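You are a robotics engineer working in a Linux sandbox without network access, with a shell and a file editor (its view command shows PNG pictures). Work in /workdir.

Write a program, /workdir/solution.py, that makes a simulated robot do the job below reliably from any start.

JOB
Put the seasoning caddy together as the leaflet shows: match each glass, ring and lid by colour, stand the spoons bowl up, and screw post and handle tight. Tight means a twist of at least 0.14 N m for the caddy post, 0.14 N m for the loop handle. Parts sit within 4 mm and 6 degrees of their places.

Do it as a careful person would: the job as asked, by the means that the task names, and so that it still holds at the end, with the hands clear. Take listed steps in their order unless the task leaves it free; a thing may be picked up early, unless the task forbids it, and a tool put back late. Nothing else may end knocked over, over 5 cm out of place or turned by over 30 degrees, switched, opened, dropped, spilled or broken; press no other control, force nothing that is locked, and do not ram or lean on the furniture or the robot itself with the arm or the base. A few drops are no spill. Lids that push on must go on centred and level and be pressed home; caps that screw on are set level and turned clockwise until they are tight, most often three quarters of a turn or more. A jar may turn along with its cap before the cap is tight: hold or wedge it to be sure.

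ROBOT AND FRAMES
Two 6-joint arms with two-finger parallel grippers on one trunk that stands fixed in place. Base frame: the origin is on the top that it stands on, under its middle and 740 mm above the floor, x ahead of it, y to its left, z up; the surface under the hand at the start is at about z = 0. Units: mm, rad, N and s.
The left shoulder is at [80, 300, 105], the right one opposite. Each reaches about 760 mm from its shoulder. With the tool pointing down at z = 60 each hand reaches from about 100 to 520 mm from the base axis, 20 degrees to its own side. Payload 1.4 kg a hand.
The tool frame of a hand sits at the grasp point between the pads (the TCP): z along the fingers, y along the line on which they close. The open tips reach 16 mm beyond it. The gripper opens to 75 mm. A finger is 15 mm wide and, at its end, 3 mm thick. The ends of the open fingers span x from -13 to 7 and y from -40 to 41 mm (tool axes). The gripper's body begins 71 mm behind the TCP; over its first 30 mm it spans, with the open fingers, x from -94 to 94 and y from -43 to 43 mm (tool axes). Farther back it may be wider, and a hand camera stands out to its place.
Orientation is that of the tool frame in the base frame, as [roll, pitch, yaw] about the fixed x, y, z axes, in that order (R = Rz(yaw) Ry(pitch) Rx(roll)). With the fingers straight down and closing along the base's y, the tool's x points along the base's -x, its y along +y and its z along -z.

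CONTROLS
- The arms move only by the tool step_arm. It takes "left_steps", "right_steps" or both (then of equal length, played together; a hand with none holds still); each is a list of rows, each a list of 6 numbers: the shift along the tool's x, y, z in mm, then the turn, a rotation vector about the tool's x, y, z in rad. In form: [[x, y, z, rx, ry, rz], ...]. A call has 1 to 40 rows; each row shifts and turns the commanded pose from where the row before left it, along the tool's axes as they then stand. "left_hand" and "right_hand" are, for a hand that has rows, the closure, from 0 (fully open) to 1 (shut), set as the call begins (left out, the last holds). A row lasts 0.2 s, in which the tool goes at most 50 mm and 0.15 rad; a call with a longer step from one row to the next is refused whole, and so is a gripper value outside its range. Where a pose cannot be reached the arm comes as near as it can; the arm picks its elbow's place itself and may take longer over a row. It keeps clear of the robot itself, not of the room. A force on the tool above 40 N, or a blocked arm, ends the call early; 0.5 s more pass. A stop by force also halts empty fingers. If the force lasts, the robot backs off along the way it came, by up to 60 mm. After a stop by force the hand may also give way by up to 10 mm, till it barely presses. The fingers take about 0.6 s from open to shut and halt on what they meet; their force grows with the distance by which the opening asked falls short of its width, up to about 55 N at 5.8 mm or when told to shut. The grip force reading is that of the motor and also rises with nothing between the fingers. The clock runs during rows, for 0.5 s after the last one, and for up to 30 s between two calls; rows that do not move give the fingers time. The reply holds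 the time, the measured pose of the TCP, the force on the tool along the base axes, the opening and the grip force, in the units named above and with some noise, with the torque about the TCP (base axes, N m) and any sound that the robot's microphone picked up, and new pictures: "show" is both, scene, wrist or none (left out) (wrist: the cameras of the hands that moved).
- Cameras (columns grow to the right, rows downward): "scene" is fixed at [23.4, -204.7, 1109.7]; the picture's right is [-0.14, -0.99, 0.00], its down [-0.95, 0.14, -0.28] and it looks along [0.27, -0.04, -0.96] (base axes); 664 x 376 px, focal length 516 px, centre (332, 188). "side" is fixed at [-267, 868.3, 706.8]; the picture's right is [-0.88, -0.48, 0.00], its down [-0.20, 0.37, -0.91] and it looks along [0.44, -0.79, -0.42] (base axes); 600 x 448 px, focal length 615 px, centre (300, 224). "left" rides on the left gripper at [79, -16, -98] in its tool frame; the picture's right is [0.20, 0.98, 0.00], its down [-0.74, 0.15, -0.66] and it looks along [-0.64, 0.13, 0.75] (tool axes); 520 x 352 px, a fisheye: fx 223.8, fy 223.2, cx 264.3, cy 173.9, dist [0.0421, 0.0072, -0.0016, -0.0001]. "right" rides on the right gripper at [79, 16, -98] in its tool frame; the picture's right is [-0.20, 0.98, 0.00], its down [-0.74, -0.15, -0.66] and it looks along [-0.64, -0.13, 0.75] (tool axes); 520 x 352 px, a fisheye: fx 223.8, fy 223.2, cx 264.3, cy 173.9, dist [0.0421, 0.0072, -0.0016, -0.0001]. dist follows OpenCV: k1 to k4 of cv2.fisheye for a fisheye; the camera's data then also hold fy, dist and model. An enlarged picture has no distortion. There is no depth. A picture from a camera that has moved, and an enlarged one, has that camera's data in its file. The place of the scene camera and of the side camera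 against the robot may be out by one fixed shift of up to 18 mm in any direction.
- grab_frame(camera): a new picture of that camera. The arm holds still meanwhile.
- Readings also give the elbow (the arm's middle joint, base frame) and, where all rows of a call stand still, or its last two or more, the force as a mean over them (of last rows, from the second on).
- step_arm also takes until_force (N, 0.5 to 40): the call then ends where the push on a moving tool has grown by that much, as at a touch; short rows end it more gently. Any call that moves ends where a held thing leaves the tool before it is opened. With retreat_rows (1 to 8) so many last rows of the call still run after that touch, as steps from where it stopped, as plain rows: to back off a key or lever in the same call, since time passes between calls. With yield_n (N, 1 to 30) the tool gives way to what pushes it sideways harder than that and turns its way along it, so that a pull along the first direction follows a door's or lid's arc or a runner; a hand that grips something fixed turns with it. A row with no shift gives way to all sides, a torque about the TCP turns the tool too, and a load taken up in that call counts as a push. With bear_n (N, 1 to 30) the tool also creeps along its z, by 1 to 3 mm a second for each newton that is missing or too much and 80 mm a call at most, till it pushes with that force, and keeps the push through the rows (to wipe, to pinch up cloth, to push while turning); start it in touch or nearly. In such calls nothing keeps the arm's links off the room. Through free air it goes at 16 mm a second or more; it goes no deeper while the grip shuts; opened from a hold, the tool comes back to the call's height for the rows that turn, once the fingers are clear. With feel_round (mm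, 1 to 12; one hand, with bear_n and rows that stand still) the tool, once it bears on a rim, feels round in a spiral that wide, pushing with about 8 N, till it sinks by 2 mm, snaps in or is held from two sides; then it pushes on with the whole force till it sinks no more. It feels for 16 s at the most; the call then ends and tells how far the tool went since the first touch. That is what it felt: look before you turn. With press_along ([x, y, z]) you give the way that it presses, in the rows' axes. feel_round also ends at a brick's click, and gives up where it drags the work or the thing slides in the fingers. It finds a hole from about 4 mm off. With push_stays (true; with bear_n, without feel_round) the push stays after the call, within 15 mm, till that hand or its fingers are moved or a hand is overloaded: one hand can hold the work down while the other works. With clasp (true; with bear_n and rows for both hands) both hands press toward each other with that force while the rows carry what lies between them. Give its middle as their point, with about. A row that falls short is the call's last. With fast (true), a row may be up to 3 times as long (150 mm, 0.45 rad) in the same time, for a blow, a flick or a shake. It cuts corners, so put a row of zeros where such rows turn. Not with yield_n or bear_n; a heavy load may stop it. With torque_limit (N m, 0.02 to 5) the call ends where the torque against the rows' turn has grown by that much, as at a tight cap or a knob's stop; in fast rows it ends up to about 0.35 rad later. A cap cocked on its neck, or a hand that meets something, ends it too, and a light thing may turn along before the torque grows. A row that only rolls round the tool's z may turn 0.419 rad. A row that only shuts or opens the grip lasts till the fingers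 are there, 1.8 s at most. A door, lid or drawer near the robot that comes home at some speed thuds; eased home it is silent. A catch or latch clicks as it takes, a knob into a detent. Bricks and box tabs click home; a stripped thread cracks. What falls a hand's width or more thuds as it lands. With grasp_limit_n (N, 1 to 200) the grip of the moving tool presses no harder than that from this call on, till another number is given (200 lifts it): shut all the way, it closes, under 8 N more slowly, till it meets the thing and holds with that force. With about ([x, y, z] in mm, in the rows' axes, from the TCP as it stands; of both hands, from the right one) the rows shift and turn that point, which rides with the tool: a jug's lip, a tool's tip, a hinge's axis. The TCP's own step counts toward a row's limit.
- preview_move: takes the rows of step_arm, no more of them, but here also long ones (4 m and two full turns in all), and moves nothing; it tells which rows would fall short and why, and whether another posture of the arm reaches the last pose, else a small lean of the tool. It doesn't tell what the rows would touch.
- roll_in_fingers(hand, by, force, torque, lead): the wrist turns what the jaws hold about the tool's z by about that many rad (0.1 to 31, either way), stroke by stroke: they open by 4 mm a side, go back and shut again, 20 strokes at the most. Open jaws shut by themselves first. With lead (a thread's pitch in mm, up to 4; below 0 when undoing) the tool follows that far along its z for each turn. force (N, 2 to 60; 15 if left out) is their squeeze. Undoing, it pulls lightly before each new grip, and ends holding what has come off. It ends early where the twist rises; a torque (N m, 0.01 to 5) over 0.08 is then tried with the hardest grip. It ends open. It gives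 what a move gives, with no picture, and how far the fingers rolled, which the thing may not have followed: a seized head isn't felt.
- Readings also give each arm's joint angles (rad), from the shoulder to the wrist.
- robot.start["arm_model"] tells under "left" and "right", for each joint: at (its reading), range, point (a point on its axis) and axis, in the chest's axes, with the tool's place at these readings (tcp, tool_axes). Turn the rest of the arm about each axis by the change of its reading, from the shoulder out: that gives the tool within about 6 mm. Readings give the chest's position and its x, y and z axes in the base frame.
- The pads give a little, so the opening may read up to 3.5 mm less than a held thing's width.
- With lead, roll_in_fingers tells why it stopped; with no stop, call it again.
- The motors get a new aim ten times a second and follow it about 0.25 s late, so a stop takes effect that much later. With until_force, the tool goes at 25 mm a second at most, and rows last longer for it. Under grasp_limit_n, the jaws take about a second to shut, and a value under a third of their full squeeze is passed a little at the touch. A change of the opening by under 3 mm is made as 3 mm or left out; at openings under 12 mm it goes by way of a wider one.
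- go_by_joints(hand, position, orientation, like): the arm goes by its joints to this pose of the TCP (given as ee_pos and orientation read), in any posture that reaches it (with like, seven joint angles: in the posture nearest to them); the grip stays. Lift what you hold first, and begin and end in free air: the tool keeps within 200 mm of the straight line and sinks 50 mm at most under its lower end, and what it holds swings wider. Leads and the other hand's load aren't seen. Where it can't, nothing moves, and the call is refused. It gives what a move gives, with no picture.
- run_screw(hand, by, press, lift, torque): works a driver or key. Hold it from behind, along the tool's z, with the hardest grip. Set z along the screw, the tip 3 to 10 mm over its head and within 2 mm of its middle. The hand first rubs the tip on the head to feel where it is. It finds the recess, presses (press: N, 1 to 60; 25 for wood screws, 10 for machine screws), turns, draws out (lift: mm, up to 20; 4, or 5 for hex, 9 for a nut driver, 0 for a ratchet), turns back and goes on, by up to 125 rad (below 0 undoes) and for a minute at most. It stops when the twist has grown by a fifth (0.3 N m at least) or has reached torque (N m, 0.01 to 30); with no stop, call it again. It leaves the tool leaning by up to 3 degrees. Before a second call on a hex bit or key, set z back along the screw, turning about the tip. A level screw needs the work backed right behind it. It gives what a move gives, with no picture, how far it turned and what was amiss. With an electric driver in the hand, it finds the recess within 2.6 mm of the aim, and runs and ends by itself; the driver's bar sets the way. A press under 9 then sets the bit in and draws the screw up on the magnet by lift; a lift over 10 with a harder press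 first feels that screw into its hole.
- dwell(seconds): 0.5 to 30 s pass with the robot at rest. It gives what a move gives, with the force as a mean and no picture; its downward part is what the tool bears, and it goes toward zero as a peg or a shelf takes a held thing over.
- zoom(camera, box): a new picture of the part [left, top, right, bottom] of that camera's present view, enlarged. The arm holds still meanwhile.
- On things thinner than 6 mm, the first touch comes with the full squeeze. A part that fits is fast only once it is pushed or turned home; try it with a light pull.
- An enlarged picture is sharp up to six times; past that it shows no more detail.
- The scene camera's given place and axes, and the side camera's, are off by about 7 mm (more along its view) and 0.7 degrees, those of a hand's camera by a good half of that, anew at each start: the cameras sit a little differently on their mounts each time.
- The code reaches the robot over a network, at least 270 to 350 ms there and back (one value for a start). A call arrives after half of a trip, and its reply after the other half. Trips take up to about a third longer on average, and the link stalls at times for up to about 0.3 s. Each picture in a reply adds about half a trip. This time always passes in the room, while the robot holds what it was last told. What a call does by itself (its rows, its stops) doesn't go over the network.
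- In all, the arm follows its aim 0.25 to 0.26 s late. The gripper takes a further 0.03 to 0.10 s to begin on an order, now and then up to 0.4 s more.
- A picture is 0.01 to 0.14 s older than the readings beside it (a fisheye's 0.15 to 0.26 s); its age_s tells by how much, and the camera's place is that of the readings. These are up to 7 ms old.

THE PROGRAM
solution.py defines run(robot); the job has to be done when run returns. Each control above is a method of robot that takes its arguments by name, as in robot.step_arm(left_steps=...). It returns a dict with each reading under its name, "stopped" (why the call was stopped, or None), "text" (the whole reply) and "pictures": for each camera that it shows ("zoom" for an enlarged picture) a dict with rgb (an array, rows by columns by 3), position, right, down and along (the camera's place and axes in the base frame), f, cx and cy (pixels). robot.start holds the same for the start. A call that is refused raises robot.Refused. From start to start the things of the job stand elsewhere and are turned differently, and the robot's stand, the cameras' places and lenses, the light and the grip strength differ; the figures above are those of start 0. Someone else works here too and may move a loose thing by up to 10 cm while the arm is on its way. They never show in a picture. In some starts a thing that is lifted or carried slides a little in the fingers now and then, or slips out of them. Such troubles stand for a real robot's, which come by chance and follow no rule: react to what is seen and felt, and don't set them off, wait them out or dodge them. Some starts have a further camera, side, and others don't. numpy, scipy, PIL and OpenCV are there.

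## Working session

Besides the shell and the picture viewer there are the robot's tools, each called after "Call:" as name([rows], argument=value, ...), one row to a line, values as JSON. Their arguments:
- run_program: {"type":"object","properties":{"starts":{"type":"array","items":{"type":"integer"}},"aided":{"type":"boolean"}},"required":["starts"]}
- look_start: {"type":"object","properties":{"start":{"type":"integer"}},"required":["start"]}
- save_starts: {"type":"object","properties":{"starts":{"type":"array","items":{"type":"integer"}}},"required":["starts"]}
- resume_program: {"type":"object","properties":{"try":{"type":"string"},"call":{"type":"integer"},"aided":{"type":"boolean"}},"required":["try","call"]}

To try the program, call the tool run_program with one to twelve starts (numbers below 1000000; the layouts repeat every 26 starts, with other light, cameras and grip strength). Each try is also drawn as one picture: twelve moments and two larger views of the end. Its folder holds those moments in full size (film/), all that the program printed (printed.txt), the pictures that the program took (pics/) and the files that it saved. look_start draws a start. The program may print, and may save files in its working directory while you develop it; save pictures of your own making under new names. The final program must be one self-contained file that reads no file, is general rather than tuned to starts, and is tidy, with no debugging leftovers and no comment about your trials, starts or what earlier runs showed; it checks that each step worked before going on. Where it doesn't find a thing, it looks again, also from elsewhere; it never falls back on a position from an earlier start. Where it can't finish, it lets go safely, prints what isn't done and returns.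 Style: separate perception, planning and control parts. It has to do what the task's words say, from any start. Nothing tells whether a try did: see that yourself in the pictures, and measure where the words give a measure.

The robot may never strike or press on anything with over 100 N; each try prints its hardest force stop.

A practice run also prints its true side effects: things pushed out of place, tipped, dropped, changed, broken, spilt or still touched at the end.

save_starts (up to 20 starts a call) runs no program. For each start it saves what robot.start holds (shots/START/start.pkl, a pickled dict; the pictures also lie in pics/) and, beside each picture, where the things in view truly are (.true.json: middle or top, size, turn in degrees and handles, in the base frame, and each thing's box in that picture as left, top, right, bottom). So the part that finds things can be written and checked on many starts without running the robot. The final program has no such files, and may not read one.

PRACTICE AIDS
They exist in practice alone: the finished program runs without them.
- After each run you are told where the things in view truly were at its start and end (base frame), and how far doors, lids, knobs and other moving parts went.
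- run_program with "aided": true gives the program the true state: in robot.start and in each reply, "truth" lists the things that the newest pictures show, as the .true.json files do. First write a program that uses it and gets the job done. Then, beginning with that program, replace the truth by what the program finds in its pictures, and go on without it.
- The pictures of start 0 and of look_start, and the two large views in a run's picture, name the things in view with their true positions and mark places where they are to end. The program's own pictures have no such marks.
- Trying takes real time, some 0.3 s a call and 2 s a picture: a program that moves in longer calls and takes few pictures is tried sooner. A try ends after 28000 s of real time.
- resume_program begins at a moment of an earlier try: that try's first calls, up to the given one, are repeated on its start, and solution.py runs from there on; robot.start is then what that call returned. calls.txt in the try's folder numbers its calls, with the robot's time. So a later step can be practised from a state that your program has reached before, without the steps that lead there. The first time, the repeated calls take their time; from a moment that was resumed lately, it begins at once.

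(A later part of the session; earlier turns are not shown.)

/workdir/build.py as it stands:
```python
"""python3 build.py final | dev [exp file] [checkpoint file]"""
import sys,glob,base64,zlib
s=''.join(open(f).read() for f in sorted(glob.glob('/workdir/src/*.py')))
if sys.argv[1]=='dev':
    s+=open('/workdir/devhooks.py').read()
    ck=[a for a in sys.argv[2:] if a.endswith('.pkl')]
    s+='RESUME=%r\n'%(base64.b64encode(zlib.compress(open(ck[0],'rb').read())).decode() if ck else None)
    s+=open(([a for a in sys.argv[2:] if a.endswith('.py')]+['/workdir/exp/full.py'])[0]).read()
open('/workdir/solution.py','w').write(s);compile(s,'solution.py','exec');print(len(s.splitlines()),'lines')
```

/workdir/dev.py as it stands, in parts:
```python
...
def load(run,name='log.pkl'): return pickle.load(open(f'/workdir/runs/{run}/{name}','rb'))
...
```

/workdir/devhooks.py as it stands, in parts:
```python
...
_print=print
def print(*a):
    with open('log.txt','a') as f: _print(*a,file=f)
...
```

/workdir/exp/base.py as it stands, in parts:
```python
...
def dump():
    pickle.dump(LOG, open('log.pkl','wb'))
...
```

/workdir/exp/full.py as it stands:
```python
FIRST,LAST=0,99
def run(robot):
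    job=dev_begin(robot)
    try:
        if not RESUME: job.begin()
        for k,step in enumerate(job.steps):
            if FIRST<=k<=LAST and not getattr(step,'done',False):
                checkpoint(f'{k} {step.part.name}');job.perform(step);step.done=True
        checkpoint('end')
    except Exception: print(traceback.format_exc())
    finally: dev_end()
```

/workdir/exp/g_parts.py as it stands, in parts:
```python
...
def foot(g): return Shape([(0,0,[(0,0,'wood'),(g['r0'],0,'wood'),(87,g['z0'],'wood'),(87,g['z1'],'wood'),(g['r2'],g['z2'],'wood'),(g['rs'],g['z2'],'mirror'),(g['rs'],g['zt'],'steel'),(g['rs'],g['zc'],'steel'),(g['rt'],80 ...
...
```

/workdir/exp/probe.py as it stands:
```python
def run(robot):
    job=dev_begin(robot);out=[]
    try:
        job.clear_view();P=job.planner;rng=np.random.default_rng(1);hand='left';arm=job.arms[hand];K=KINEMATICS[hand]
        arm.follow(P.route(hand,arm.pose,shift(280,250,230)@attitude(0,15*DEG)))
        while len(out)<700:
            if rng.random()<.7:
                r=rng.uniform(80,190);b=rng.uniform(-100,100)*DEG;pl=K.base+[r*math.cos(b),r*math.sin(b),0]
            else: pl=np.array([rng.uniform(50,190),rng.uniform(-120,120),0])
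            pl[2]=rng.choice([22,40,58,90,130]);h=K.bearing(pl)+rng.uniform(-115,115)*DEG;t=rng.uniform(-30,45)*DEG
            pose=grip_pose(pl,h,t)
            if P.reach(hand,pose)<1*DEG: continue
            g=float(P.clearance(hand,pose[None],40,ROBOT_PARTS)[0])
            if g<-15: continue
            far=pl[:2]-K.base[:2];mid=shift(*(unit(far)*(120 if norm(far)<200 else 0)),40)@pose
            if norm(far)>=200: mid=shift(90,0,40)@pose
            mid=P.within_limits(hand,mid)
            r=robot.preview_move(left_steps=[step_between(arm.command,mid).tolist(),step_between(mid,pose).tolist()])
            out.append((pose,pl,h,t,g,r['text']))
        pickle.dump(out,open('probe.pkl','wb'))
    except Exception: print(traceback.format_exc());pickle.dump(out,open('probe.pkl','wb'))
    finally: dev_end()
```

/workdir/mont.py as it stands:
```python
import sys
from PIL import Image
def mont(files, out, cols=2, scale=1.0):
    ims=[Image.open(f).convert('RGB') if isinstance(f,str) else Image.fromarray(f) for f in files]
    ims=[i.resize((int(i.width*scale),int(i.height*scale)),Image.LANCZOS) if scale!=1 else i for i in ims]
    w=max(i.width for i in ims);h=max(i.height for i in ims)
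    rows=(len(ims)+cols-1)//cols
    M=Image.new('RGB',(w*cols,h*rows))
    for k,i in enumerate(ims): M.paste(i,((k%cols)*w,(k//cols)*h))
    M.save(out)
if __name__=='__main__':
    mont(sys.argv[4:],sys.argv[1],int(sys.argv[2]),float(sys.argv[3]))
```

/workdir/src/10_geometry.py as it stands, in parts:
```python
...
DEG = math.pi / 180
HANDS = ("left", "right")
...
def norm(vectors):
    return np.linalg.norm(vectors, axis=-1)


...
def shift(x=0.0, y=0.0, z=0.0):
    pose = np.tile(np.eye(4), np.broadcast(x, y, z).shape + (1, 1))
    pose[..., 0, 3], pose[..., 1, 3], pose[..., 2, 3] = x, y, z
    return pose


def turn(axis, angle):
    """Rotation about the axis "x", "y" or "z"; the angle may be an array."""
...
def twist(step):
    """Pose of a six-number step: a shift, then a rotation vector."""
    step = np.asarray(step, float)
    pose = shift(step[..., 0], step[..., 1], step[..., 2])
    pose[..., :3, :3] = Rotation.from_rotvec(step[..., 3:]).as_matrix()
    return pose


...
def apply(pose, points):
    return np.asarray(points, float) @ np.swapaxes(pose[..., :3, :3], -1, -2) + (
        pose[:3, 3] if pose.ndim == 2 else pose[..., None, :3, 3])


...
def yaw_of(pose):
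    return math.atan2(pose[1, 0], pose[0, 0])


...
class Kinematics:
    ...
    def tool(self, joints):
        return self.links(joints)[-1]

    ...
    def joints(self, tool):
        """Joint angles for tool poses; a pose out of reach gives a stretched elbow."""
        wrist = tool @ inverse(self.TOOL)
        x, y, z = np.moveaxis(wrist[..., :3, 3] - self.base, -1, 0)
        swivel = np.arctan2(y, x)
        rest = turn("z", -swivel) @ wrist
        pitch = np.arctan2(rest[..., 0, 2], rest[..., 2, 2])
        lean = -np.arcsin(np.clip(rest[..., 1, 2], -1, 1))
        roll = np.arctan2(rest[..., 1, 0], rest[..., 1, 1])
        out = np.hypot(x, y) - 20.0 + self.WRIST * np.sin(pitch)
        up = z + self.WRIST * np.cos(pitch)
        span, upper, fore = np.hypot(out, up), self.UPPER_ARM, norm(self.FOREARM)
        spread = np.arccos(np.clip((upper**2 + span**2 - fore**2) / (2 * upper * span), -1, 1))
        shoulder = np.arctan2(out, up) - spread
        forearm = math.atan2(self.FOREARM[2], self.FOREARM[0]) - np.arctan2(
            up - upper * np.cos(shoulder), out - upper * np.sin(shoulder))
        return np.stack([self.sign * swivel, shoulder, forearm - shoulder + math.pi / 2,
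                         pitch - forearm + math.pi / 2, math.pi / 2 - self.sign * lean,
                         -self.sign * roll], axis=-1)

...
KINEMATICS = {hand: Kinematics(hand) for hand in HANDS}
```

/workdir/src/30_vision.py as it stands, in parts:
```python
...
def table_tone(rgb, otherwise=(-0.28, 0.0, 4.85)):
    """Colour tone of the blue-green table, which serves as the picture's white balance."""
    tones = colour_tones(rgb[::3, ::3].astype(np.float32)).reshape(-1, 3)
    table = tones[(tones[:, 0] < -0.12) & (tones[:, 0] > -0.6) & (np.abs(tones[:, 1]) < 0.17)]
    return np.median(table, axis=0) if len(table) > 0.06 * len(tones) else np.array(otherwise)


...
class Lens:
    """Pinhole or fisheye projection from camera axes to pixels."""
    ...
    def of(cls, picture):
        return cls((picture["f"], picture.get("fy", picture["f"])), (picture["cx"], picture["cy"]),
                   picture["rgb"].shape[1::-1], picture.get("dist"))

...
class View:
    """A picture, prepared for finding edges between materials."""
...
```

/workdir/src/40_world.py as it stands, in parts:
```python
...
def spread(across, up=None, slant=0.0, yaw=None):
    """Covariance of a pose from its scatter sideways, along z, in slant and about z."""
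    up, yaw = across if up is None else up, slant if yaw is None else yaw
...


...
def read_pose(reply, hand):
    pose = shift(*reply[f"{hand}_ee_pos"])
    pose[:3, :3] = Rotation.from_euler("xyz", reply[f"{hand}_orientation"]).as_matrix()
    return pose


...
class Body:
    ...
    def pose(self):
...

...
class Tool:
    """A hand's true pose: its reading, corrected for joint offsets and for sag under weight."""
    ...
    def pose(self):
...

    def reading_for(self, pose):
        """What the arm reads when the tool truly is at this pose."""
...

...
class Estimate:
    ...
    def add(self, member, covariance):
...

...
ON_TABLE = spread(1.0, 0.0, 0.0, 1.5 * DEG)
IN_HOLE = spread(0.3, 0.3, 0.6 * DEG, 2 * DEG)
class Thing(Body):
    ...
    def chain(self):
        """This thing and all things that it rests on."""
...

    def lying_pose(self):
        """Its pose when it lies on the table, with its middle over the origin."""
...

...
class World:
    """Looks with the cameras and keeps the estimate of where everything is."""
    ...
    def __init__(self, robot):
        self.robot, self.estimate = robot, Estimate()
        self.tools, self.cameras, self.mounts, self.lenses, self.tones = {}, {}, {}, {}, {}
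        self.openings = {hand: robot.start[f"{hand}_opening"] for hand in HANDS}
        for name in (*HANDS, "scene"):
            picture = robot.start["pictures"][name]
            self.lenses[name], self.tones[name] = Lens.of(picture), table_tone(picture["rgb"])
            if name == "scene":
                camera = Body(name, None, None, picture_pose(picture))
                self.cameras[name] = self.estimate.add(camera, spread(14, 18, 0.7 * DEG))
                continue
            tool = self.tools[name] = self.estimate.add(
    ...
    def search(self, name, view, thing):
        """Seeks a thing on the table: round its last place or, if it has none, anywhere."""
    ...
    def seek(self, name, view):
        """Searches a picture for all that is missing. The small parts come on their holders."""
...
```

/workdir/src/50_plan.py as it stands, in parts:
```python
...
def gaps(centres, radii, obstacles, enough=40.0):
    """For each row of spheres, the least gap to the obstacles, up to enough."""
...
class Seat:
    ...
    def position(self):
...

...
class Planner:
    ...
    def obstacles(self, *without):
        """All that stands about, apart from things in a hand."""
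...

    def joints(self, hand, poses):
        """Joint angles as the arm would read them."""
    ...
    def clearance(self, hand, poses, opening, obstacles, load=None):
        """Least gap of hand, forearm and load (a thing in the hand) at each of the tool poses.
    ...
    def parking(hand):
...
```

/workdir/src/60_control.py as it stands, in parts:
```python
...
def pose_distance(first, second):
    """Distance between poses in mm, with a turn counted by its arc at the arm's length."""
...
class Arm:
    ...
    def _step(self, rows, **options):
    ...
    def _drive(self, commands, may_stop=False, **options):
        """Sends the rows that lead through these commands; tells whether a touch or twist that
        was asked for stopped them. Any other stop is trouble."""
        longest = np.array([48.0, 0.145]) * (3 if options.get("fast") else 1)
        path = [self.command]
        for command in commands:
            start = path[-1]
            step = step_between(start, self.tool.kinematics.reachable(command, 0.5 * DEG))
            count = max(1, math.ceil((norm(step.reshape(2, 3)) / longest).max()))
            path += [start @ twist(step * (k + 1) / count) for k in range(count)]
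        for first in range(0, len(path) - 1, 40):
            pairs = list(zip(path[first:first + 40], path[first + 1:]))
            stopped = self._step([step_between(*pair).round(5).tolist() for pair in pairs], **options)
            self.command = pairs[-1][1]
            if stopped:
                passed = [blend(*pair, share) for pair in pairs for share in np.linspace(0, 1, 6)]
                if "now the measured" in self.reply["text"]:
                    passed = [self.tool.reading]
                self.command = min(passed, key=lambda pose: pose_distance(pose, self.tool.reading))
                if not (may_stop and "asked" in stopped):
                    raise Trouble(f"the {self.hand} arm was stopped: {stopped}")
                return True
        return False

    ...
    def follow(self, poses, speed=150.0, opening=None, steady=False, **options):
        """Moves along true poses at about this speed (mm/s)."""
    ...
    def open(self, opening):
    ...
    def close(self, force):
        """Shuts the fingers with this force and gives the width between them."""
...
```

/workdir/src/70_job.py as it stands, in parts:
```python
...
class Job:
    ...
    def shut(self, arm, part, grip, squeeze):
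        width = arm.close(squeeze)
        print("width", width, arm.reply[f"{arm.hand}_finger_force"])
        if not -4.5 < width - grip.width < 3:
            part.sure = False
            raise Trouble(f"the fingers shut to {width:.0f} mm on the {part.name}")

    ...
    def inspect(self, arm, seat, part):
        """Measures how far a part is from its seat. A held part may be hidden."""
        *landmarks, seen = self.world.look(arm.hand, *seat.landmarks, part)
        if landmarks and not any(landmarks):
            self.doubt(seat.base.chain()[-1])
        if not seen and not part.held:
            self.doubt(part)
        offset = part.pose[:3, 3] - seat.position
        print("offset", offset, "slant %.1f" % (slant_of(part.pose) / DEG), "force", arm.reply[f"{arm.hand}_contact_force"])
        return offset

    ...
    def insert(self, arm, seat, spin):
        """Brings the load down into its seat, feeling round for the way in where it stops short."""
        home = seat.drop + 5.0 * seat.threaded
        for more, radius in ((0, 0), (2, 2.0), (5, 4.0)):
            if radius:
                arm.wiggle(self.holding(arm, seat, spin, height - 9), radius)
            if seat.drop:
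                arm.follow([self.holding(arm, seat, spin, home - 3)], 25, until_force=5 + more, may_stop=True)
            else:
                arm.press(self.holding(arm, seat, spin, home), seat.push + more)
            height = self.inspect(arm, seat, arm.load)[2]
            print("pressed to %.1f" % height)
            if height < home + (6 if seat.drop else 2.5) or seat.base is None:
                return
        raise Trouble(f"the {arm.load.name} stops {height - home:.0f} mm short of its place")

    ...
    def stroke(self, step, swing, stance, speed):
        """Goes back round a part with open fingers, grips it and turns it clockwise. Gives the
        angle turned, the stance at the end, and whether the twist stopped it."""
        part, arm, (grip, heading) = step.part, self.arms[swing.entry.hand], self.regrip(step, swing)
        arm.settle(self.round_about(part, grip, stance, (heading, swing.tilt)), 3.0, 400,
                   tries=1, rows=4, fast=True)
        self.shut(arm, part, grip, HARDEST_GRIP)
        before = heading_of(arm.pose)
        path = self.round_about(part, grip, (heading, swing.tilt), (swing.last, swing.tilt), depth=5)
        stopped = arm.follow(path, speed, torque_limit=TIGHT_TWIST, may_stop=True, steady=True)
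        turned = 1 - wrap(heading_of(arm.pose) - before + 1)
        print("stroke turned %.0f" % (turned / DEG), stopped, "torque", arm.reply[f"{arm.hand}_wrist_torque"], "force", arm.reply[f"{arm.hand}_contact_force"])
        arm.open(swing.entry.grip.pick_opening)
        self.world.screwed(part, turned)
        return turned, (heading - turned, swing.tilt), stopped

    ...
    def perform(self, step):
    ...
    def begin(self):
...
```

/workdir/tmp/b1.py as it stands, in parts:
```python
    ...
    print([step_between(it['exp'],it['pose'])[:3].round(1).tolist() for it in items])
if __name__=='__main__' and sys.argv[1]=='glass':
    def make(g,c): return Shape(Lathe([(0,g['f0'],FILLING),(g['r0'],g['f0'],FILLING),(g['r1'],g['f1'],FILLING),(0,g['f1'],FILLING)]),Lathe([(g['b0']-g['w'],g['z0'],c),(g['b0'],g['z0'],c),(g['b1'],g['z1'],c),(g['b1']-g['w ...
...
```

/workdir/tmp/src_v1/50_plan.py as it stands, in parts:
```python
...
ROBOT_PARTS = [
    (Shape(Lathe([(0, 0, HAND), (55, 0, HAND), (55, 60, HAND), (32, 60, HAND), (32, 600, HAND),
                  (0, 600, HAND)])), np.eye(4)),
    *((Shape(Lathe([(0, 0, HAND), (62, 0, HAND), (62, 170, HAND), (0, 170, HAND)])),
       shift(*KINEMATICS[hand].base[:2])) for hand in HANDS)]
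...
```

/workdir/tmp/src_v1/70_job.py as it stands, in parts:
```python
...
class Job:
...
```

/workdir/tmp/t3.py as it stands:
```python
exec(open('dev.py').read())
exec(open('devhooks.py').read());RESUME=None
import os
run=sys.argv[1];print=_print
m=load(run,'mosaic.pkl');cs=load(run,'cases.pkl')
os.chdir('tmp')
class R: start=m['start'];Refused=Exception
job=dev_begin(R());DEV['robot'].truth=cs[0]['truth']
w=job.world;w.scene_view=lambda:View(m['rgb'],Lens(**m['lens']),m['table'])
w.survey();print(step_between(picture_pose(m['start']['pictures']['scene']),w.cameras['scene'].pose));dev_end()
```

```bash
cd /workdir && echo $PYTHONPATH; for s in 0 1 2; do python3 tmp/t3.py 010_start$s | cut -c1-170; done; python3 -c "
import json;d=json.load(open('shots/0/pics/000_scene.true.json'));print(d['things'][:3])" | cut -c1-900
```

```text
   [0] search scene foot: ok q 0.83 c [0.97] d [-3.8 -9.3 -3.9] [-1.   0.1 -0. ] m5 slant 0.0 T[ 305 -187   40] y-81 t0 err[-10.9 -29.1  -0. ]
   [0] search scene ring frame: ok q 0.87 c [0.83] d [ 0.8 -6.3 -0.2] [-0.3  0.   8. ] m2 slant 0.0 T[405  66  26] y-92 t0 err[ -9.6 -27.3   0. ]
   [0] search scene spoon rack: ok q 0.95 c [0.93] d [ 2.3 -3.4 -9.6] [ 0.1  0.4 -0.8] m2 slant 0.0 
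   [0] search scene stand: ok q 0.84 c [0.83] d [-5.3  3.1  1.3] [-0.3 -0.4  4.7] m2 slant 0.0 
   [0] search scene leaflet: ok q 0.85 c [0.88] d [-17.2   8.2  14.6] [-0.7  0.5 -5.4] m6 slant 0.0 
   [0] search scene red lid: ok q 1.00 c [0.93] d [1.2 2.5 0.6] [0.  0.2 0. ] m1 slant 0.0 T[ 505 -460   15] y-60 t0 err[-10.4 -30.2  -0.5]
   [0] search scene white lid: ok q 1.00 c [0.93] d [0.  2.4 2.5] [-0.1  0.4  0. ] m1 slant 0.0 T[ 386 -477   15] y-60 t0 err[ -8.9 -29.2  -0.5]
   [0] search scene green lid: ok q 1.00 c [0.98] d [ 1.3 -0.1  0.2] [0.3 0.2 0. ] m0 slant 0.0 T[ 296 -481   15] y-80 t0 err[ -8.5 -28.6  -0.5]
   [0] search scene yellow lid: ok q 1.00 c [0.92] d [0.6 0.8 0.2] [-0.1  0.  -0. ] m0 slant 0.0 T[114  22  15] y-107 t0 err[ -6.2 -27.1  -0.5]
   [0] search scene red glass: ok q 0.83 c [0.48] d [-3.5  1.4 10.7] [-0.4 -0.3  0. ] m2 slant 0.0 T[ 455 -298   38] y-88 t0 err[ -8.7 -26.7   0. ]
   [0] search scene white glass: ok q 0.86 c [0.74] d [-4.1  1.1 16.7] [-0.5 -0.1 -0. ] m5 slant 0.0 T[ 331 -341   38] y-76 t0 err[ -8.4 -24.3   0. ]
   [0] search scene green glass: ok q 0.77 c [0.64] d [ 1.3 -0.6  3.7] [-0.3 -0.  -0. ] m1 slant 0.0 T[ 228 -355   38] y-103 t0 err[ -7.3 -23.2   0. ]
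   [0] search scene yellow glass: ok q 0.66 0.66 0.67 0.68 c [0.39 0.39 0.38 0.38] d [ 10.6 -22.8   7.7] [0.7 0.4 0. ] m29 slant 0.0 T[144 -87  38] y-96 t0 err[ -4.7 -21.
[ 3.11  3.59  7.75  0.01 -0.01  0.  ]
real time 4
   [0] search scene foot: ok q 0.85 c [0.94] d [ -5.8 -10.6   3.6] [ 0.2  0.2 -0. ] m2 slant 0.0 T[ 256 -143   40] y-59 t0 err[ 0.5 16.2  0. ]
   [0] search scene ring frame: ok q 0.86 c [0.81] d [-2.5 -0.1  0. ] [ 0.1 -0.1  1.5] m0 slant 0.0 T[351 100  26] y-89 t0 err[-0.2 16.4 -0. ]
   [0] search scene spoon rack: ok q 0.84 c [0.84] d [-10.6   1.6 -28.3] [0.4 0.  1. ] m8 slant 0.0 
   [0] search scene stand: ok q 0.89 c [0.8] d [  2.  -10.8   6.1] [-0.3 -0.2 -3.7] m2 slant 0.0 
   [0] search scene leaflet: ok q 0.87 c [0.88] d [-6.3  3.1  8.6] [-0.3 -0.  -1.8] m1 slant 0.0 
   [0] search scene red lid: ok q 1.00 c [0.92] d [-0.5  1.7  3.8] [-0. -0. -0.] m0 slant 0.0 T[ 412 -450   15] y-78 t0 err[ 2.7 -3.9 -0.5]
   [0] search scene white lid: ok q 1.00 c [0.93] d [2.1 4.  4.5] [ 0.  0. -0.] m1 slant 0.0 T[ 286 -423   15] y-79 t0 err[ 1.8 -4.6 -0.5]
   [0] search scene green lid: ok q 1.00 c [0.96] d [0.9 0.  1.2] [-0.  0. -0.] m0 slant 0.0 T[  82 -435   15] y-122 t0 err[ 1.7 -4.7 -0.5]
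   [0] search scene yellow lid: ok q 1.00 c [0.91] d [ 1.2  3.1 -1.8] [-0.4 -0.2  0. ] m1 slant 0.0 T[141 183  15] y-93 t0 err[-1.5 -2.9 -0.5]
   [0] search scene red glass: ok q 0.71 0.71 0.28 0.68 c [0.34 0.34 0.05 0.33] d [-21.4 -11.8  -0.3] [-0.1  0.3  0. ] m24 slant 0.0 T[ 396 -353   38] y-106 t0 err[ 2.3 -
   [0] search scene white glass: ok q 0.16 0.18 0.72 c [0.76 0.73 0.62] d [2.8 1.5 0.1] [ 0.1  0.4 -0. ] m2 slant 0.0 T[ 293 -324   38] y-79 t0 err[ 2.7 -0.8 -0. ]
   [0] search scene green glass: ok q 0.80 c [0.52] d [-2.   1.6  2.1] [-0. -0.  0.] m0 slant 0.0 T[ 185 -329   38] y-129 t0 err[ 3.  -1.2  0. ]
   [0] search scene yellow glass: ok q 0.45 0.41 0.42 0.44 c [0.33 0.32 0.32 0.34] d [-5.7  2.4 -3.5] [ 0.  -0.1 -0. ] m1 slant 0.0 T[121  46  38] y-123 t0 err[ 3.5 -3.1 
[-1.12 -4.5  -3.31 -0.01  0.01 -0.  ]
real time 5
   [0] search scene foot: ok q 0.88 c [0.98] d [ 1.8 -7.3  9.5] [0. 0. 0.] m2 slant 0.0 T[345  16  40] y-105 t0 err[2.3 7.1 0. ]
   [0] search scene ring frame: ok q 0.86 c [0.82] d [-0.6 -5.6 12.4] [ 0.1 -0.3  9.2] m5 slant 0.0 T[364 227  26] y-91 t0 err[-2.2  3.9  0. ]
   [0] search scene spoon rack: ok q 0.96 c [0.94] d [ -2.3  -3.5 -13.6] [-0.   0.2  2.6] m3 slant 0.0 
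   [0] search scene stand: ok q 0.97 c [0.74] d [-8.7  0.7  8.5] [-0.1 -0.5 -0.5] m2 slant 0.0 
   [0] search scene leaflet: ok q 0.79 c [0.89] d [-8.8  6.5 18. ] [-0.8  0.4  0.4] m7 slant 0.0 
   [0] search scene red lid: ok q 1.00 c [0.94] d [-0.7  0.   2.9] [-0.2  0.1  0. ] m0 slant 0.0 T[ 461 -223   15] y-84 t0 err[-4.9 -5.9 -0.5]
   [0] search scene white lid: ok q 1.00 c [0.93] d [0.3 2.4 3.5] [-0.1  0.  -0. ] m0 slant 0.0 T[ 337 -235   15] y-85 t0 err[-5.7 -4.3 -0.5]
   [0] search scene green lid: ok q 1.00 c [0.98] d [-0.6  0.7  1.7] [ 0.3  0.3 -0. ] m1 slant 0.0 T[ 226 -273   15] y-58 t0 err[-4.5 -5.  -0.5]
   [0] search scene yellow lid: ok q 0.60 0.60 0.11 0.60 c [0.56 0.56 0.41 0.56] d [-1.1 -1.  -0.4] [ 0.  0. -0.] m0 slant 0.0 T[150 360  15] y-103 t0 err[-3.5 -2.4 -0.5]
   [0] search scene red glass: ok q 0.81 c [0.49] d [-5.6  2.  15.7] [-0.8 -0.3 -0. ] m8 slant 0.0 T[ 475 -143   38] y-95 t0 err[-6.2  0.8  0. ]
   [0] search scene white glass: ok q 0.80 c [0.82] d [-3.7  2.7 14.9] [-0.6 -0.1 -0. ] m5 slant 0.0 T[ 356 -158   38] y-91 t0 err[-4.5  4.1  0. ]
   [0] search scene green glass: ok q 0.71 c [0.67] d [-2.6  0.5  7.9] [-0.1 -0.1  0. ] m1 slant 0.0 T[ 147 -105   38] y-124 t0 err[-2.9  6.5  0. ]
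   [0] search scene yellow glass: ok q 0.58 0.57 0.55 0.57 c [0.37 0.38 0.37 0.37] d [-6.4  3.8  3.9] [0.9 0.  0. ] m10 slant 0.0 T[174 260  38] y-69 t0 err[-1.   5.1  0.
[-1.9   3.99 25.08  0.    0.01 -0.  ]
real time 4
[{'name': 'caddy foot', 'centre': [305.0, -187.0, 40.0], 'size': [174.0, 174.0, 80.0], 'yaw': -81.0, 'tilt': 0, 'foot_top_z': [0.0, 80.0], 'box': [283, 170, 362, 249]}, {'name': 'chilli flakes glass', 'centre': [455.0, -298.0, 38.0], 'size': [55.0, 55.0, 76.0], 'yaw': -88.0, 'tilt': 0, 'foot_top_z': [0.0, 76.0], 'box': [350, 115, 376, 150]}, {'name': 'red lid', 'centre': [505.0, -460.0, 15.0], 'size': [57.0, 57.0, 29.0], 'yaw': -60.0, 'tilt': 0, 'foot_top_z': [0.0, 29.0], 'box': [416, 98, 441, 121]}]
```

```bash
cd /workdir && cat > tmp/layouts.py <<'EOF'
exec(open('dev.py').read())
out={}
for s in range(13):
    st=pickle.load(open(f'shots/{s}/start.pkl','rb'))
    class R: start=st
    w=World(R());p=st['pictures']['scene'];l=Lens.of(p)
    v=View(cv2.resize(p['rgb'],None,fx=2,fy=2,interpolation=cv2.INTER_CUBIC),Lens(l.focal*2,l.centre*2,l.size*2),table_tone(p['rgb']))
    ok=w.search('scene',v,w.leaflet)
    T={}
    for f in glob.glob(f'shots/{s}/pics/*.true.json'):
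        for t in json.load(open(f))['things']: T[(t['name'],tuple(t['centre']))]=t
    out[s]=dict(things=list(T.values()),leaflet=w.leaflet.pose if ok else None)
    print(s,len(T),ok,w.leaflet.pose[:3,3],round(yaw_of(w.leaflet.pose)/DEG),'cam',np.array(p['position']))
pickle.dump(out,open('tmp/layouts.pkl','wb'))
print([ (t['name'],t['centre'],t['yaw']) for t in out[0]['things']])
EOF
python3 tmp/layouts.py
```

```text
0 16 True [ 503.23 -215.58   -0.01] 5 cam [  23.4 -204.7 1109.7]
1 16 True [469.59  -3.93   0.  ] -2 cam [ 207.7 -351.9 1448.5]
2 16 True [504.88 127.11  -0.01] 0 cam [  26.4  183.  1077.1]
3 16 True [531.02 -30.28  -0.01] -1 cam [ -83.5 -342.3 1373.4]
4 16 True [555.67 -72.11   0.01] -3 cam [ -74.2  -95.7 1092.7]
5 16 True [ 486.69 -143.92    0.01] 0 cam [ 478.3 -563.8 1397.3]
6 16 True [498.42 -86.71   0.  ] 4 cam [ 483.8   -0.9 1497.4]
7 16 True [528.79  52.27  -0.  ] -2 cam [  76.1  278.7 1057.7]
8 16 True [ 524.29 -117.78    0.  ] 0 cam [  70.4 -100.7 1107.9]
9 16 True [521.11 -43.4    0.01] -4 cam [  31.1 -161.3 1138.8]
10 16 True [517.15  18.21   0.  ] 4 cam [ 321.9  217.7 1128.4]
11 16 True [518.74 -65.18   0.  ] -3 cam [ 325.7  269.1 1072.7]
12 16 True [487.   -80.88   0.01] 8 cam [ -46.2 -233.6 1056.3]
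[('caddy foot', [305.0, -187.0, 40.0], -81.0), ('chilli flakes glass', [455.0, -298.0, 38.0], -88.0), ('red lid', [505.0, -460.0, 15.0], -60.0), ('seasoning spoon', [267.0, -598.0, 63.0], -95.0), ('sugar glass', [331.0, -341.0, 38.0], -76.0), ('white lid', [386.0, -477.0, 15.0], -60.0), ('seasoning spoon', [324.0, -624.0, 63.0], -111.0), ('fish sauce glass', [144.0, -87.0, 38.0], -96.0), ('yellow lid', [114.0, 22.0, 15.0], -107.0), ('seasoning spoon', [381.0, -644.0, 63.0], -111.0), ('vinegar glass', [228.0, -355.0, 38.0], -103.0), ('green lid', [296.0, -481.0, 15.0], -80.0), ('seasoning spoon', [437.0, -665.0, 63.0], -110.0), ('ring frame', [405.0, 66.0, 26.0], -92.0), ('caddy post', [419.0, 220.0, 44.0], -85.0), ('loop handle', [513.0, 229.0, 51.0], -85.0)]
```

```bash
cd /workdir && cat > tmp/mock.py <<'EOF'
"""Kinematic mock: python3 tmp/mock.py first last [seed]; tests planning feasibility."""
import os;os.environ['OMP_NUM_THREADS']=os.environ['OPENBLAS_NUM_THREADS']='1'
exec(open('dev.py').read())
import traceback
LAY=pickle.load(open('tmp/layouts.pkl','rb'));_print=print;LOG=[]
def print(*a): LOG.append(' '.join(str(x) for x in a))
def checkpoint(l): pass
class Mock:
    class Refused(Exception): pass
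    def __init__(s,start):
        s.start=start;s.pose={h:read_pose(start,h) for h in HANDS};s.open={h:75. for h in HANDS};s.clock=0;s.job=None;s.worst=99;s.note=''
    def step_arm(s,**kw):
        h='left' if 'left_steps' in kw else 'right';stopped=None;text='';job=s.job;arm=job.arms[h];poses=[]
        if h+'_hand' in kw: s.open[h]=75*(1-kw[h+'_hand'])
        for r in kw[h+'_steps']:
            s.pose[h]=s.pose[h]@twist(r);s.clock+=max(.2,norm(np.array(r[:3]))/25*('until_force' in kw));poses.append(s.pose[h])
            k=KINEMATICS[h];q=k.joints(s.pose[h])
            if np.minimum(q-k.LOW,k.HIGH-q).min()<-.003 or pose_distance(k.tool(q),s.pose[h])>1: text='out of reach'
        if 'torque_limit' in kw and s.step.part.pose[2,3]-s.step.seat.position[2]<.3:
            s.pose[h]=poses[0];poses=poses[:1];stopped='twist asked';text='now the measured'
        if s.open[h]>0 or arm.load is not None:
            k=KINEMATICS[h];true=k.tool(k.joints(np.array(poses))+arm.tool.errors[:6])
            g=job.planner.clearance(h,true,s.open[h],job.planner.obstacles(s.step.part if s.step else None)).min()
            if g<s.worst: s.worst=g
        s.clock+=.9
        out={'stopped':stopped,'text':text}
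        for x in HANDS: out.update({x+'_ee_pos':s.pose[x][:3,3],x+'_orientation':Rotation.from_matrix(s.pose[x][:3,:3]).as_euler('xyz'),x+'_opening':s.open[x],x+'_contact_force':[0,0,0],x+'_wrist_torque':[0,0,0],x+'_finger_force':0})
        return out
def fill(w,lay,rng,jit):
    T=lay['things'];get=lambda n:[t for t in T if n in t['name']]
    P=lambda t,yaw=0:shift(*t['centre'][:2])@turn('z',yaw)
    put=lambda th,p,par=None:w.put(th,par,p,spread(.1),ON_TABLE)
    put(w.foot,shift(*rng.normal(size=2)*jit*.3)@P(get('foot')[0]));f=get('ring frame')[0];put(w.frame,P(f,(f['yaw']+rng.normal()*jit*.3)*DEG));put(w.leaflet,lay['leaflet'])
    for c,n in dict(red='chilli',white='sugar',yellow='fish',green='vinegar').items():
        put(w.glasses[c],P(get(n)[0]));put(w.lids[c],P(get(c+' lid')[0]))
    a,b=(np.array(get(n)[0]['centre'][:2]) for n in ('post','handle'));put(w.stand,shift(*(a+b)/2)@turn('z',math.atan2(*(b-a)[::-1])))
    S=sorted(get('spoon'),key=lambda t:t['centre'][0]);a,b=(np.array(S[k]['centre'][:2]) for k in (0,3));put(w.rack,shift(*(a+b)/2)@turn('z',math.atan2(*(b-a)[::-1])))
    w.seek('scene',None)
def nudge(job,thing,rng,far=100):
    w=job.world
    for _ in range(50):
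        d=rng.uniform(30,far);a=rng.uniform(0,6.3);p=shift(d*math.cos(a),d*math.sin(a))@thing.pose
        if p[0,3]>60 and gaps(apply(p,thing.shape.points)[None],0.,job.planner.obstacles(*[t for t in w.things if thing in t.chain()])+ROBOT_PARTS)[0]>12:
            thing.local=p;return
def trial(s,seed,mode=''):
    rng=np.random.default_rng(seed*100+s);r=Mock(pickle.load(open(f'shots/{s}/start.pkl','rb')));job=r.job=Job(r);w=job.world;r.step=None
    def look(h,*t):
        r.clock+=.6
        for x in t: x.sure=True
        return [True]*len(t)
    w.look=look;w.calibrate_camera=lambda h:True
    for t in w.tools.values(): t.errors[:6]=rng.normal(size=6)*Tool.OFFSET_SPREAD*.8*(seed>0)
    done=[]
    def survey():
        if not done: fill(w,LAY[s],rng,20*(seed>0));done.append(1)
    w.survey=survey
    def shut(arm,part,grip,sq): arm.close(sq);r.open[arm.hand]=grip.width-1;arm._step([arm.STILL])
    job.shut=shut
    for a in job.arms.values():
        a.press=lambda pose,f,a=a:a.follow([pose],25.,until_force=f)
        a.STIFFNESS=1e9
    job.begin();line=[];ok=True
    for step in job.steps:
        r.step=step;r.worst=99;n=len(LOG);t0=time.time();p=step.part
        if 'n' in mode and p.parent is None and rng.random()<.5: nudge(job,p,rng)
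        if 'f' in mode and p.lying:
            old=p.pose
            for _ in range(200):
                c=old[:2,3]+rng.uniform(0,.8)*(w.foot.pose[:2,3]-old[:2,3])+rng.normal(size=2)*30
                q=shift(*c)@turn('z',rng.uniform(0,6.3))@p.lying_pose()
                if gaps(apply(q,p.shape.points)[None],0.,job.planner.obstacles(p)+ROBOT_PARTS)[0]>10: w.put(p,None,q,spread(.1),ON_TABLE);break
        try: job.perform(step)
        except Exception as e: LOG.append(traceback.format_exc() if not isinstance(e,Trouble) else 'FAIL '+str(e));ok=False
        pk=' '.join(f'{t.hand[0]}{t.tilt/DEG:.0f}' for t in step.tried);sw=[l[6:] for l in LOG[n:] if l.startswith('swing')]
        tr=sorted(set(l for l in LOG[n:] if l.startswith(('Trouble','Traceback'))))
        line.append(f"{''.join(x[0] for x in p.name.split())}:{pk} g{r.worst:.0f}"+(' '+sw[0].replace('  ',' ') if sw and 'v' in mode else '')+(f' {tr} at {p.pose[:3,3]}' if tr else ''))
        if not ok:
            for a in job.arms.values():
                if a.load: a.load=None;a.tool.payload=0
            w.put(p,step.seat.base,shift(*step.seat.place),spread(.1),IN_HOLE)
            for h in HANDS: r.pose[h]=job.arms[h].command=w.tools[h].reading=w.tools[h].reading_for(job.planner.parking(h));job.parked.add(h)
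    _print(s,seed,'OK' if ok else 'FAIL','t%.0f'%r.clock,' | '.join(line),flush=True)
    return job
if __name__=='__main__':
    for seed in eval(sys.argv[2]):
        for s in eval(sys.argv[1]): trial(s,seed,sys.argv[3] if len(sys.argv)>3 else '')
EOF
time python3 tmp/mock.py "[0]" "[0]" v
```

```text
0 0 OK t978 rf:r25 g9 | p:l35 g11 right [ 0.  114.76 -65.24 24.76 20. ] | yg:l25 g15 | wg:r20 g15 | gg:r15 g16 | rg:r10 g11 | yl:r15 g12 | wl:r15 g12 | gl:r15 g11 | rl:r20 g11 | lh:l40 g23 right [ 10.  69.76 -20.24 24.76 30. ] | s1:r10 g3 | s2:r30 g1 | s3:r35 g5 | s4:r60 g2
real	0m13.889s
user	0m13.750s
sys	0m0.136s
```

```bash
cd /workdir && (python3 tmp/mock.py "range(13)" "[0]" v > tmp/m0.txt 2>&1 &  python3 tmp/mock.py "range(13)" "[1]" v > tmp/m1.txt 2>&1; wait); cat tmp/m0.txt tmp/m1.txt | cut -c1-700
```

```text
0 0 OK t978 rf:r25 g9 | p:l35 g11 right [ 0.  114.76 -65.24 24.76 20. ] | yg:l25 g15 | wg:r20 g15 | gg:r15 g16 | rg:r10 g11 | yl:r15 g12 | wl:r15 g12 | gl:r15 g11 | rl:r20 g11 | lh:l40 g23 right [ 10.  69.76 -20.24 24.76 30. ] | s1:r10 g3 | s2:r30 g1 | s3:r35 g5 | s4:r60 g2
1 0 OK t1008 rf:r20 g9 | p:l25 g11 right [ 0. 128.7 -51.3 38.7 20. ] | yg:l25 g15 | wg:r20 g15 | gg:r5 g16 | rg:r10 g9 | yl:r20 g9 | wl:r15 g12 | gl:r-5 g10 | rl:r20 g11 | lh:l30 g23 right [10. 83.7 -6.3 38.7 30. ] | s1:r15 g3 | s2:r10 g4 | s3:r35 g5 | s4:r30 g5
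2 0 FAIL t877 rf:l15 g9 | p:l20 g10 left [  5.  45.1 -134.9 -44.9  25. ] | yg:r45 g15 | wg:r20 g13 | gg:r20 g26 ['Trouble: no clear way for the right arm.'] at [173.32 -46.16 241.39] | rg:r35 g8 | yl:l-15 g7 | wl:r20 g9 | gl:r20 g7 | rl:r20 g8 | lh:l25 g22 left [ 20.  0.1 -89.9 -44.9 30. ] | s1:r25 g20 ['Trouble: no clear way for the right arm.'] at [ 498.57 -317.51  292.24] | s2:r30 g1 | s3:r30 g3 | s4: g99 ['Trouble: no hand can bring the spoon 4 to its place.'] at [ 490.89 -316.01    5.  ]
3 0 FAIL t931 rf:l20 g9 | p:l20 g12 left [ 15.   27.48 -112.52 -42.52  25. ] | yg:l20 g14 | wg:r20 g14 | gg:r20 g29 ['Trouble: no clear way for the right arm.'] at [ 295.41 -118.76  240.13] | rg:r35 g4 | yl:l15 g9 | wl:r20 g8 | gl:l35 g4 | rl:r20 g7 | lh:l30 g22 left [ 25.   2.48 -87.52 -42.52 35. ] | s1:r25 g0 ['Trouble: no clear way for the right arm.'] at [448.65   8.69  19.01] | s2:r35 g-0 | s3:r35 g5 | s4:r30 g5
4 0 OK t979 rf:r25 g9 | p:l30 g10 right [ 0.  121.14 -58.86 31.14 25. ] | yg:l20 g14 | wg:r20 g14 | gg:r15 g14 | rg:r10 g11 | yl:l20 g7 | wl:r15 g12 | gl:r15 g10 | rl:r20 g9 | lh:l35 g22 right [ 15.  76.14 -13.86 31.14 30. ] | s1:r15 g3 | s2:r10 g2 | s3:r35 g5 | s4:r30 g5
5 0 OK t974 rf:l25 g9 | p:l25 g10 right [ 0.  123.64 -56.36 33.64 20. ] | yg:l25 g14 | wg:r20 g15 | gg:r15 g16 | rg:r10 g10 | yl:r20 g10 | wl:r15 g12 | gl:r15 g10 | rl:r20 g10 | lh:l35 g23 right [ 10.  78.64 -11.36 33.64 30. ] | s1:r15 g2 | s2:r10 g3 | s3:r35 g5 | s4:r30 g5
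6 0 OK t1013 rf:l20 g9 | p:l20 g10 right [ 5. 136.4 -43.6 46.4 25. ] | yg:l15 g15 | wg:r20 g13 | gg:r20 g14 ['Trouble: no clear way for the right arm.'] at [374.69  25.22  16.  ] | rg:r30 g8 | yl:l15 g10 | wl:r20 g9 | gl:l45 g3 | rl:r20 g8 | lh:l25 g22 left [ 25.  -2.54 -92.54 -47.54 35. ] | s1:r15 g2 ['Trouble: no clear way for the right arm.'] at [343.36  57.91  19.  ] | s2:r20 g1 | s3:r30 g5 | s4:r35 g5
7 0 FAIL t921 rf:l20 g9 | p:l20 g12 left [ 15.   28.26 -111.74 -41.74  25. ] | yg:l20 g14 | wg:r20 g15 | gg:r20 g37 ['Trouble: no clear way for the right arm.'] at [246.02 -94.42 247.96] | rg:r35 g4 | yl:l10 g11 | wl:r20 g8 | gl:l40 g3 | rl:r25 g6 | lh:l25 g22 left [ 25.   3.26 -86.74 -41.74 35. ] | s1:r35 g-1 | s2:r35 g0 | s3:r30 g4 | s4:r30 g5
8 0 OK t1001 rf:r25 g9 | p:l30 g10 right [ 0. 119.5 -60.5 29.5 25. ] | yg:l25 g15 | wg:r20 g15 | gg:r10 g16 | rg:r10 g12 | yl:r25 g9 | wl:r15 g12 | gl:r-10 g10 | rl:r20 g9 | lh:l40 g22 right [ 15.  74.5 -15.5 29.5 30. ] | s1:r15 g2 | s2:r10 g1 | s3:r30 g2 | s4:r40 g5
9 0 OK t980 rf:l30 g9 | p:l30 g10 right [ 0.  121.65 -58.35 31.65 25. ] | yg:l25 g15 | wg:r20 g14 | gg:r15 g14 | rg:r10 g10 | yl:r20 g10 | wl:r15 g12 | gl:r15 g10 | rl:r20 g9 | lh:l35 g22 right [ 15.  76.65 -13.35 31.65 30. ] | s1:r20 g1 | s2:r10 g3 | s3:r30 g2 | s4:r30 g5
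10 0 FAIL t913 rf:l15 g9 | p:l20 g10 left [  5.   44.47 -135.53 -45.53  25. ] | yg:l20 g14 | wg:r20 g15 | gg:r20 g20 ['Trouble: no clear way for the right arm.'] at [160.95 -49.09 242.24] | rg:r35 g6 | yl:l15 g11 | wl:r20 g9 | gl:l25 g7 | rl:r20 g8 | lh:l25 g22 left [ 20.  -0.53 -90.53 -45.53 30. ] | s1:r30 g2 | s2:r35 g0 | s3:r30 g4 | s4:r30 g5
11 0 FAIL t873 rf:l15 g9 | p:l20 g10 left [  0.   41.35 -138.65 -48.65  25. ] | yg:l20 g14 | wg:r20 g14 | gg:r20 g20 ['Trouble: no clear way for the right arm.'] at [ 264.16 -118.27  244.86] | rg:r30 g9 | yl:l15 g11 | wl:r20 g9 | gl:l35 g6 | rl:r20 g8 | lh:l25 g23 left [ 15.  -3.65 -93.65 -48.65 30. ] | s1:r25 g3 | s2:r35 g-0 | s3:r30 g4 | s4: g99 ['Trouble: no hand can bring the spoon 4 to its place.'] at [ 445.96 -468.98    5.  ]
12 0 FAIL t917 rf:r20 g9 | p:r40 g11 right [ 0.  126.96 -53.04 36.96 20. ] | yg:l25 g13 | wg:r20 g14 | gg: g24 ['Trouble: no hand can bring the green glass to its place.'] at [ 161. -328.    0.] | rg:r10 g10 | yl:r20 g11 | wl:r15 g12 | gl:r15 g12 | rl:r20 g11 | lh:l30 g23 right [10.  81.96 -8.04 36.96 30. ] | s1:r25 g1 | s2:r35 g2 | s3:r30 g4 | s4:r50 g4
0 1 OK t988 rf:r25 g9 | p:l35 g11 right [ 0.  116.73 -63.27 26.73 20. ] | yg:l25 g15 | wg:r20 g14 | gg:r15 g16 | rg:r10 g9 | yl:r15 g12 | wl:r15 g12 | gl:r15 g11 | rl:r20 g11 | lh:l40 g23 right [ 10.  71.73 -18.27 26.73 30. ] | s1:r15 g3 | s2:r15 g2 | s3:r35 g5 | s4:r60 g5
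1 1 OK t994 rf:r25 g9 | p:l25 g11 right [ 0.  129.79 -50.21 39.79 20. ] | yg:l25 g15 | wg:r20 g14 | gg:r15 g15 | rg:r5 g13 | yl:r20 g11 | wl:r15 g12 | gl:r5 g12 | rl:r15 g12 | lh:l30 g23 right [10.  84.79 -5.21 39.79 30. ] | s1:r20 g1 | s2:r10 g3 | s3:r35 g5 | s4:r30 g5
2 1 FAIL t874 rf:l20 g9 | p:l20 g10 left [  5.   44.56 -135.44 -45.44  25. ] | yg:r45 g14 | wg:r20 g14 | gg:r20 g32 ['Trouble: no clear way for the right arm.'] at [168.17 -53.01 237.81] | rg:r30 g8 | yl:l-15 g9 | wl:r15 g10 | gl:r20 g7 | rl:r20 g8 | lh:l25 g22 left [ 25.  -0.44 -90.44 -45.44 35. ] | s1:r25 g20 ['Trouble: no clear way for the right arm.'] at [ 484.86 -318.06  282.64] | s2:r40 g1 | s3:r30 g3 | s4: g99 ['Trouble: no hand can bring the spoon 4 to its place.'] at [ 490.89 -316.01    5.  ]
3 1 FAIL t934 rf:l20 g9 | p:l20 g11 left [ 20.   27.61 -112.39 -42.39  25. ] | yg:l20 g14 | wg:r20 g15 | gg:r20 g29 ['Trouble: no clear way for the right arm.'] at [ 290.31 -122.64  237.92] | rg:r35 g4 | yl:l15 g10 | wl:r20 g8 | gl:l35 g4 | rl:r20 g7 | lh:l30 g22 right [25.  88.62 -1.38 43.62 35. ] | s1:r20 g2 | s2:r40 g-0 | s3:r35 g5 | s4:r30 g5
4 1 OK t973 rf:r25 g9 | p:l30 g10 right [ 0.  121.95 -58.05 31.95 25. ] | yg:l25 g15 | wg:r20 g14 | gg:r15 g16 | rg:r15 g10 | yl:l20 g7 | wl:r15 g12 | gl:r15 g10 | rl:r20 g9 | lh:l35 g22 right [ 15.  76.95 -13.05 31.95 30. ] | s1:r20 g2 | s2:r10 g3 | s3:r30 g2 | s4:r30 g5
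5 1 OK t977 rf:l30 g9 | p:l30 g10 right [ 0.  122.88 -57.12 32.88 20. ] | yg:l20 g13 | wg:r20 g14 | gg:r15 g14 | rg:r10 g12 | yl:r20 g10 | wl:r15 g12 | gl:r15 g10 | rl:r20 g10 | lh:l35 g23 right [ 10.  77.88 -12.12 32.88 30. ] | s1:r20 g1 | s2:r10 g3 | s3:r30 g2 | s4:r30 g5
6 1 FAIL t908 rf:l20 g9 | p:l20 g11 left [ 10.   33.05 -126.95 -46.95  25. ] | yg:l15 g15 | wg:r20 g15 | gg:r20 g24 ['Trouble: no clear way for the right arm.'] at [ 304.12 -149.67  247.25] | rg:r35 g5 | yl:l15 g10 | wl:r20 g9 | gl:l45 g3 | rl:r20 g8 | lh:l25 g22 left [ 25.  -1.95 -91.95 -46.95 35. ] | s1:r15 g2 ['Trouble: no clear way for the right arm.'] at [408.2   -1.89  19.  ] | s2:r20 g18 ['Trouble: no clear way for the right arm.'] at [ 527.47 -500.28  273.94] | s3:r30 g5 | s4:r35 g5
7 1 FAIL t915 rf:l20 g9 | p:l20 g11 left [ 20.   36.93 -123.07 -43.07  25. ] | yg:l20 g14 | wg:r20 g15 | gg:r20 g25 ['Trouble: no clear way for the right arm.'] at [248.82 -91.15 249.87] | rg:r35 g6 | yl:l15 g9 | wl:r20 g8 | gl:l45 g2 | rl:r20 g7 | lh:l25 g22 left [ 25.   1.93 -88.07 -43.07 35. ] | s1:r35 g1 | s2:r35 g0 | s3:r30 g3 | s4:r30 g5
8 1 OK t973 rf:r30 g9 | p:l30 g10 right [ 0.  120.66 -59.34 30.66 20. ] | yg:l25 g15 | wg:r20 g14 | gg:r15 g11 | rg:r10 g10 | yl:r25 g9 | wl:r15 g11 | gl:r15 g10 | rl:r15 g10 | lh:l40 g23 right [ 10.  75.66 -14.34 30.66 30. ] | s1:r20 g2 | s2:r30 g2 | s3:r30 g4 | s4:r30 g5
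9 1 OK t973 rf:l30 g9 | p:l30 g10 right [ 0.  121.05 -58.95 31.05 25. ] | yg:l25 g15 | wg:r20 g14 | gg:r15 g13 | rg:r10 g11 | yl:r20 g10 | wl:r15 g12 | gl:r15 g10 | rl:r20 g9 | lh:l35 g22 right [ 15.  76.05 -13.95 31.05 30. ] | s1:r15 g3 | s2:r10 g3 | s3:r35 g5 | s4:r30 g5
10 1 FAIL t910 rf:l15 g9 | p:l15 g10 left [  5.   44.93 -135.07 -45.07  25. ] | yg:l20 g13 | wg:r20 g13 | gg:r20 g29 ['Trouble: no clear way for the right arm.'] at [169.91 -34.49 248.31] | rg:r35 g8 | yl:l15 g11 | wl:r20 g9 | gl:l25 g7 | rl:r20 g8 | lh:l25 g22 left [ 20.  -0.07 -90.07 -45.07 30. ] | s1:r30 g2 | s2:r35 g-0 | s3:r30 g2 | s4:r30 g5
11 1 FAIL t910 rf:l15 g9 | p:l20 g10 left [  0.   40.94 -139.06 -49.06  25. ] | yg:l15 g15 | wg:r20 g15 | gg:r20 g14 | rg:r30 g10 | yl:l15 g11 | wl:r20 g9 | gl:l40 g5 | rl:r20 g8 | lh:l25 g23 left [ 15.  -4.06 -94.06 -49.06 30. ] | s1:r15 g17 ['Trouble: no clear way for the right arm.'] at [ 465.29 -441.61  292.65] | s2:r20 g1 | s3:r30 g5 | s4: g99 ['Trouble: no hand can bring the spoon 4 to its place.'] at [ 445.96 -468.98    5.  ]
12 1 FAIL t919 rf:r20 g9 | p:r45 g11 right [ 0.  126.38 -53.62 36.38 20. ] | yg:l20 g14 | wg:r20 g14 | gg: g24 ['Trouble: no hand can bring the green glass to its place.'] at [ 161. -328.    0.] | rg:r5 g13 | yl:r15 g11 | wl:r15 g12 | gl:r15 g12 | rl:r20 g11 | lh:l35 g23 right [ 5.  81.38 -8.62 36.38 30. ] | s1:r10 g4 | s2:r10 g5 | s3:r30 g5 | s4:r40 g5
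```

```bash
cd /workdir
python3 build.py dev
```

```text
2222 lines
```

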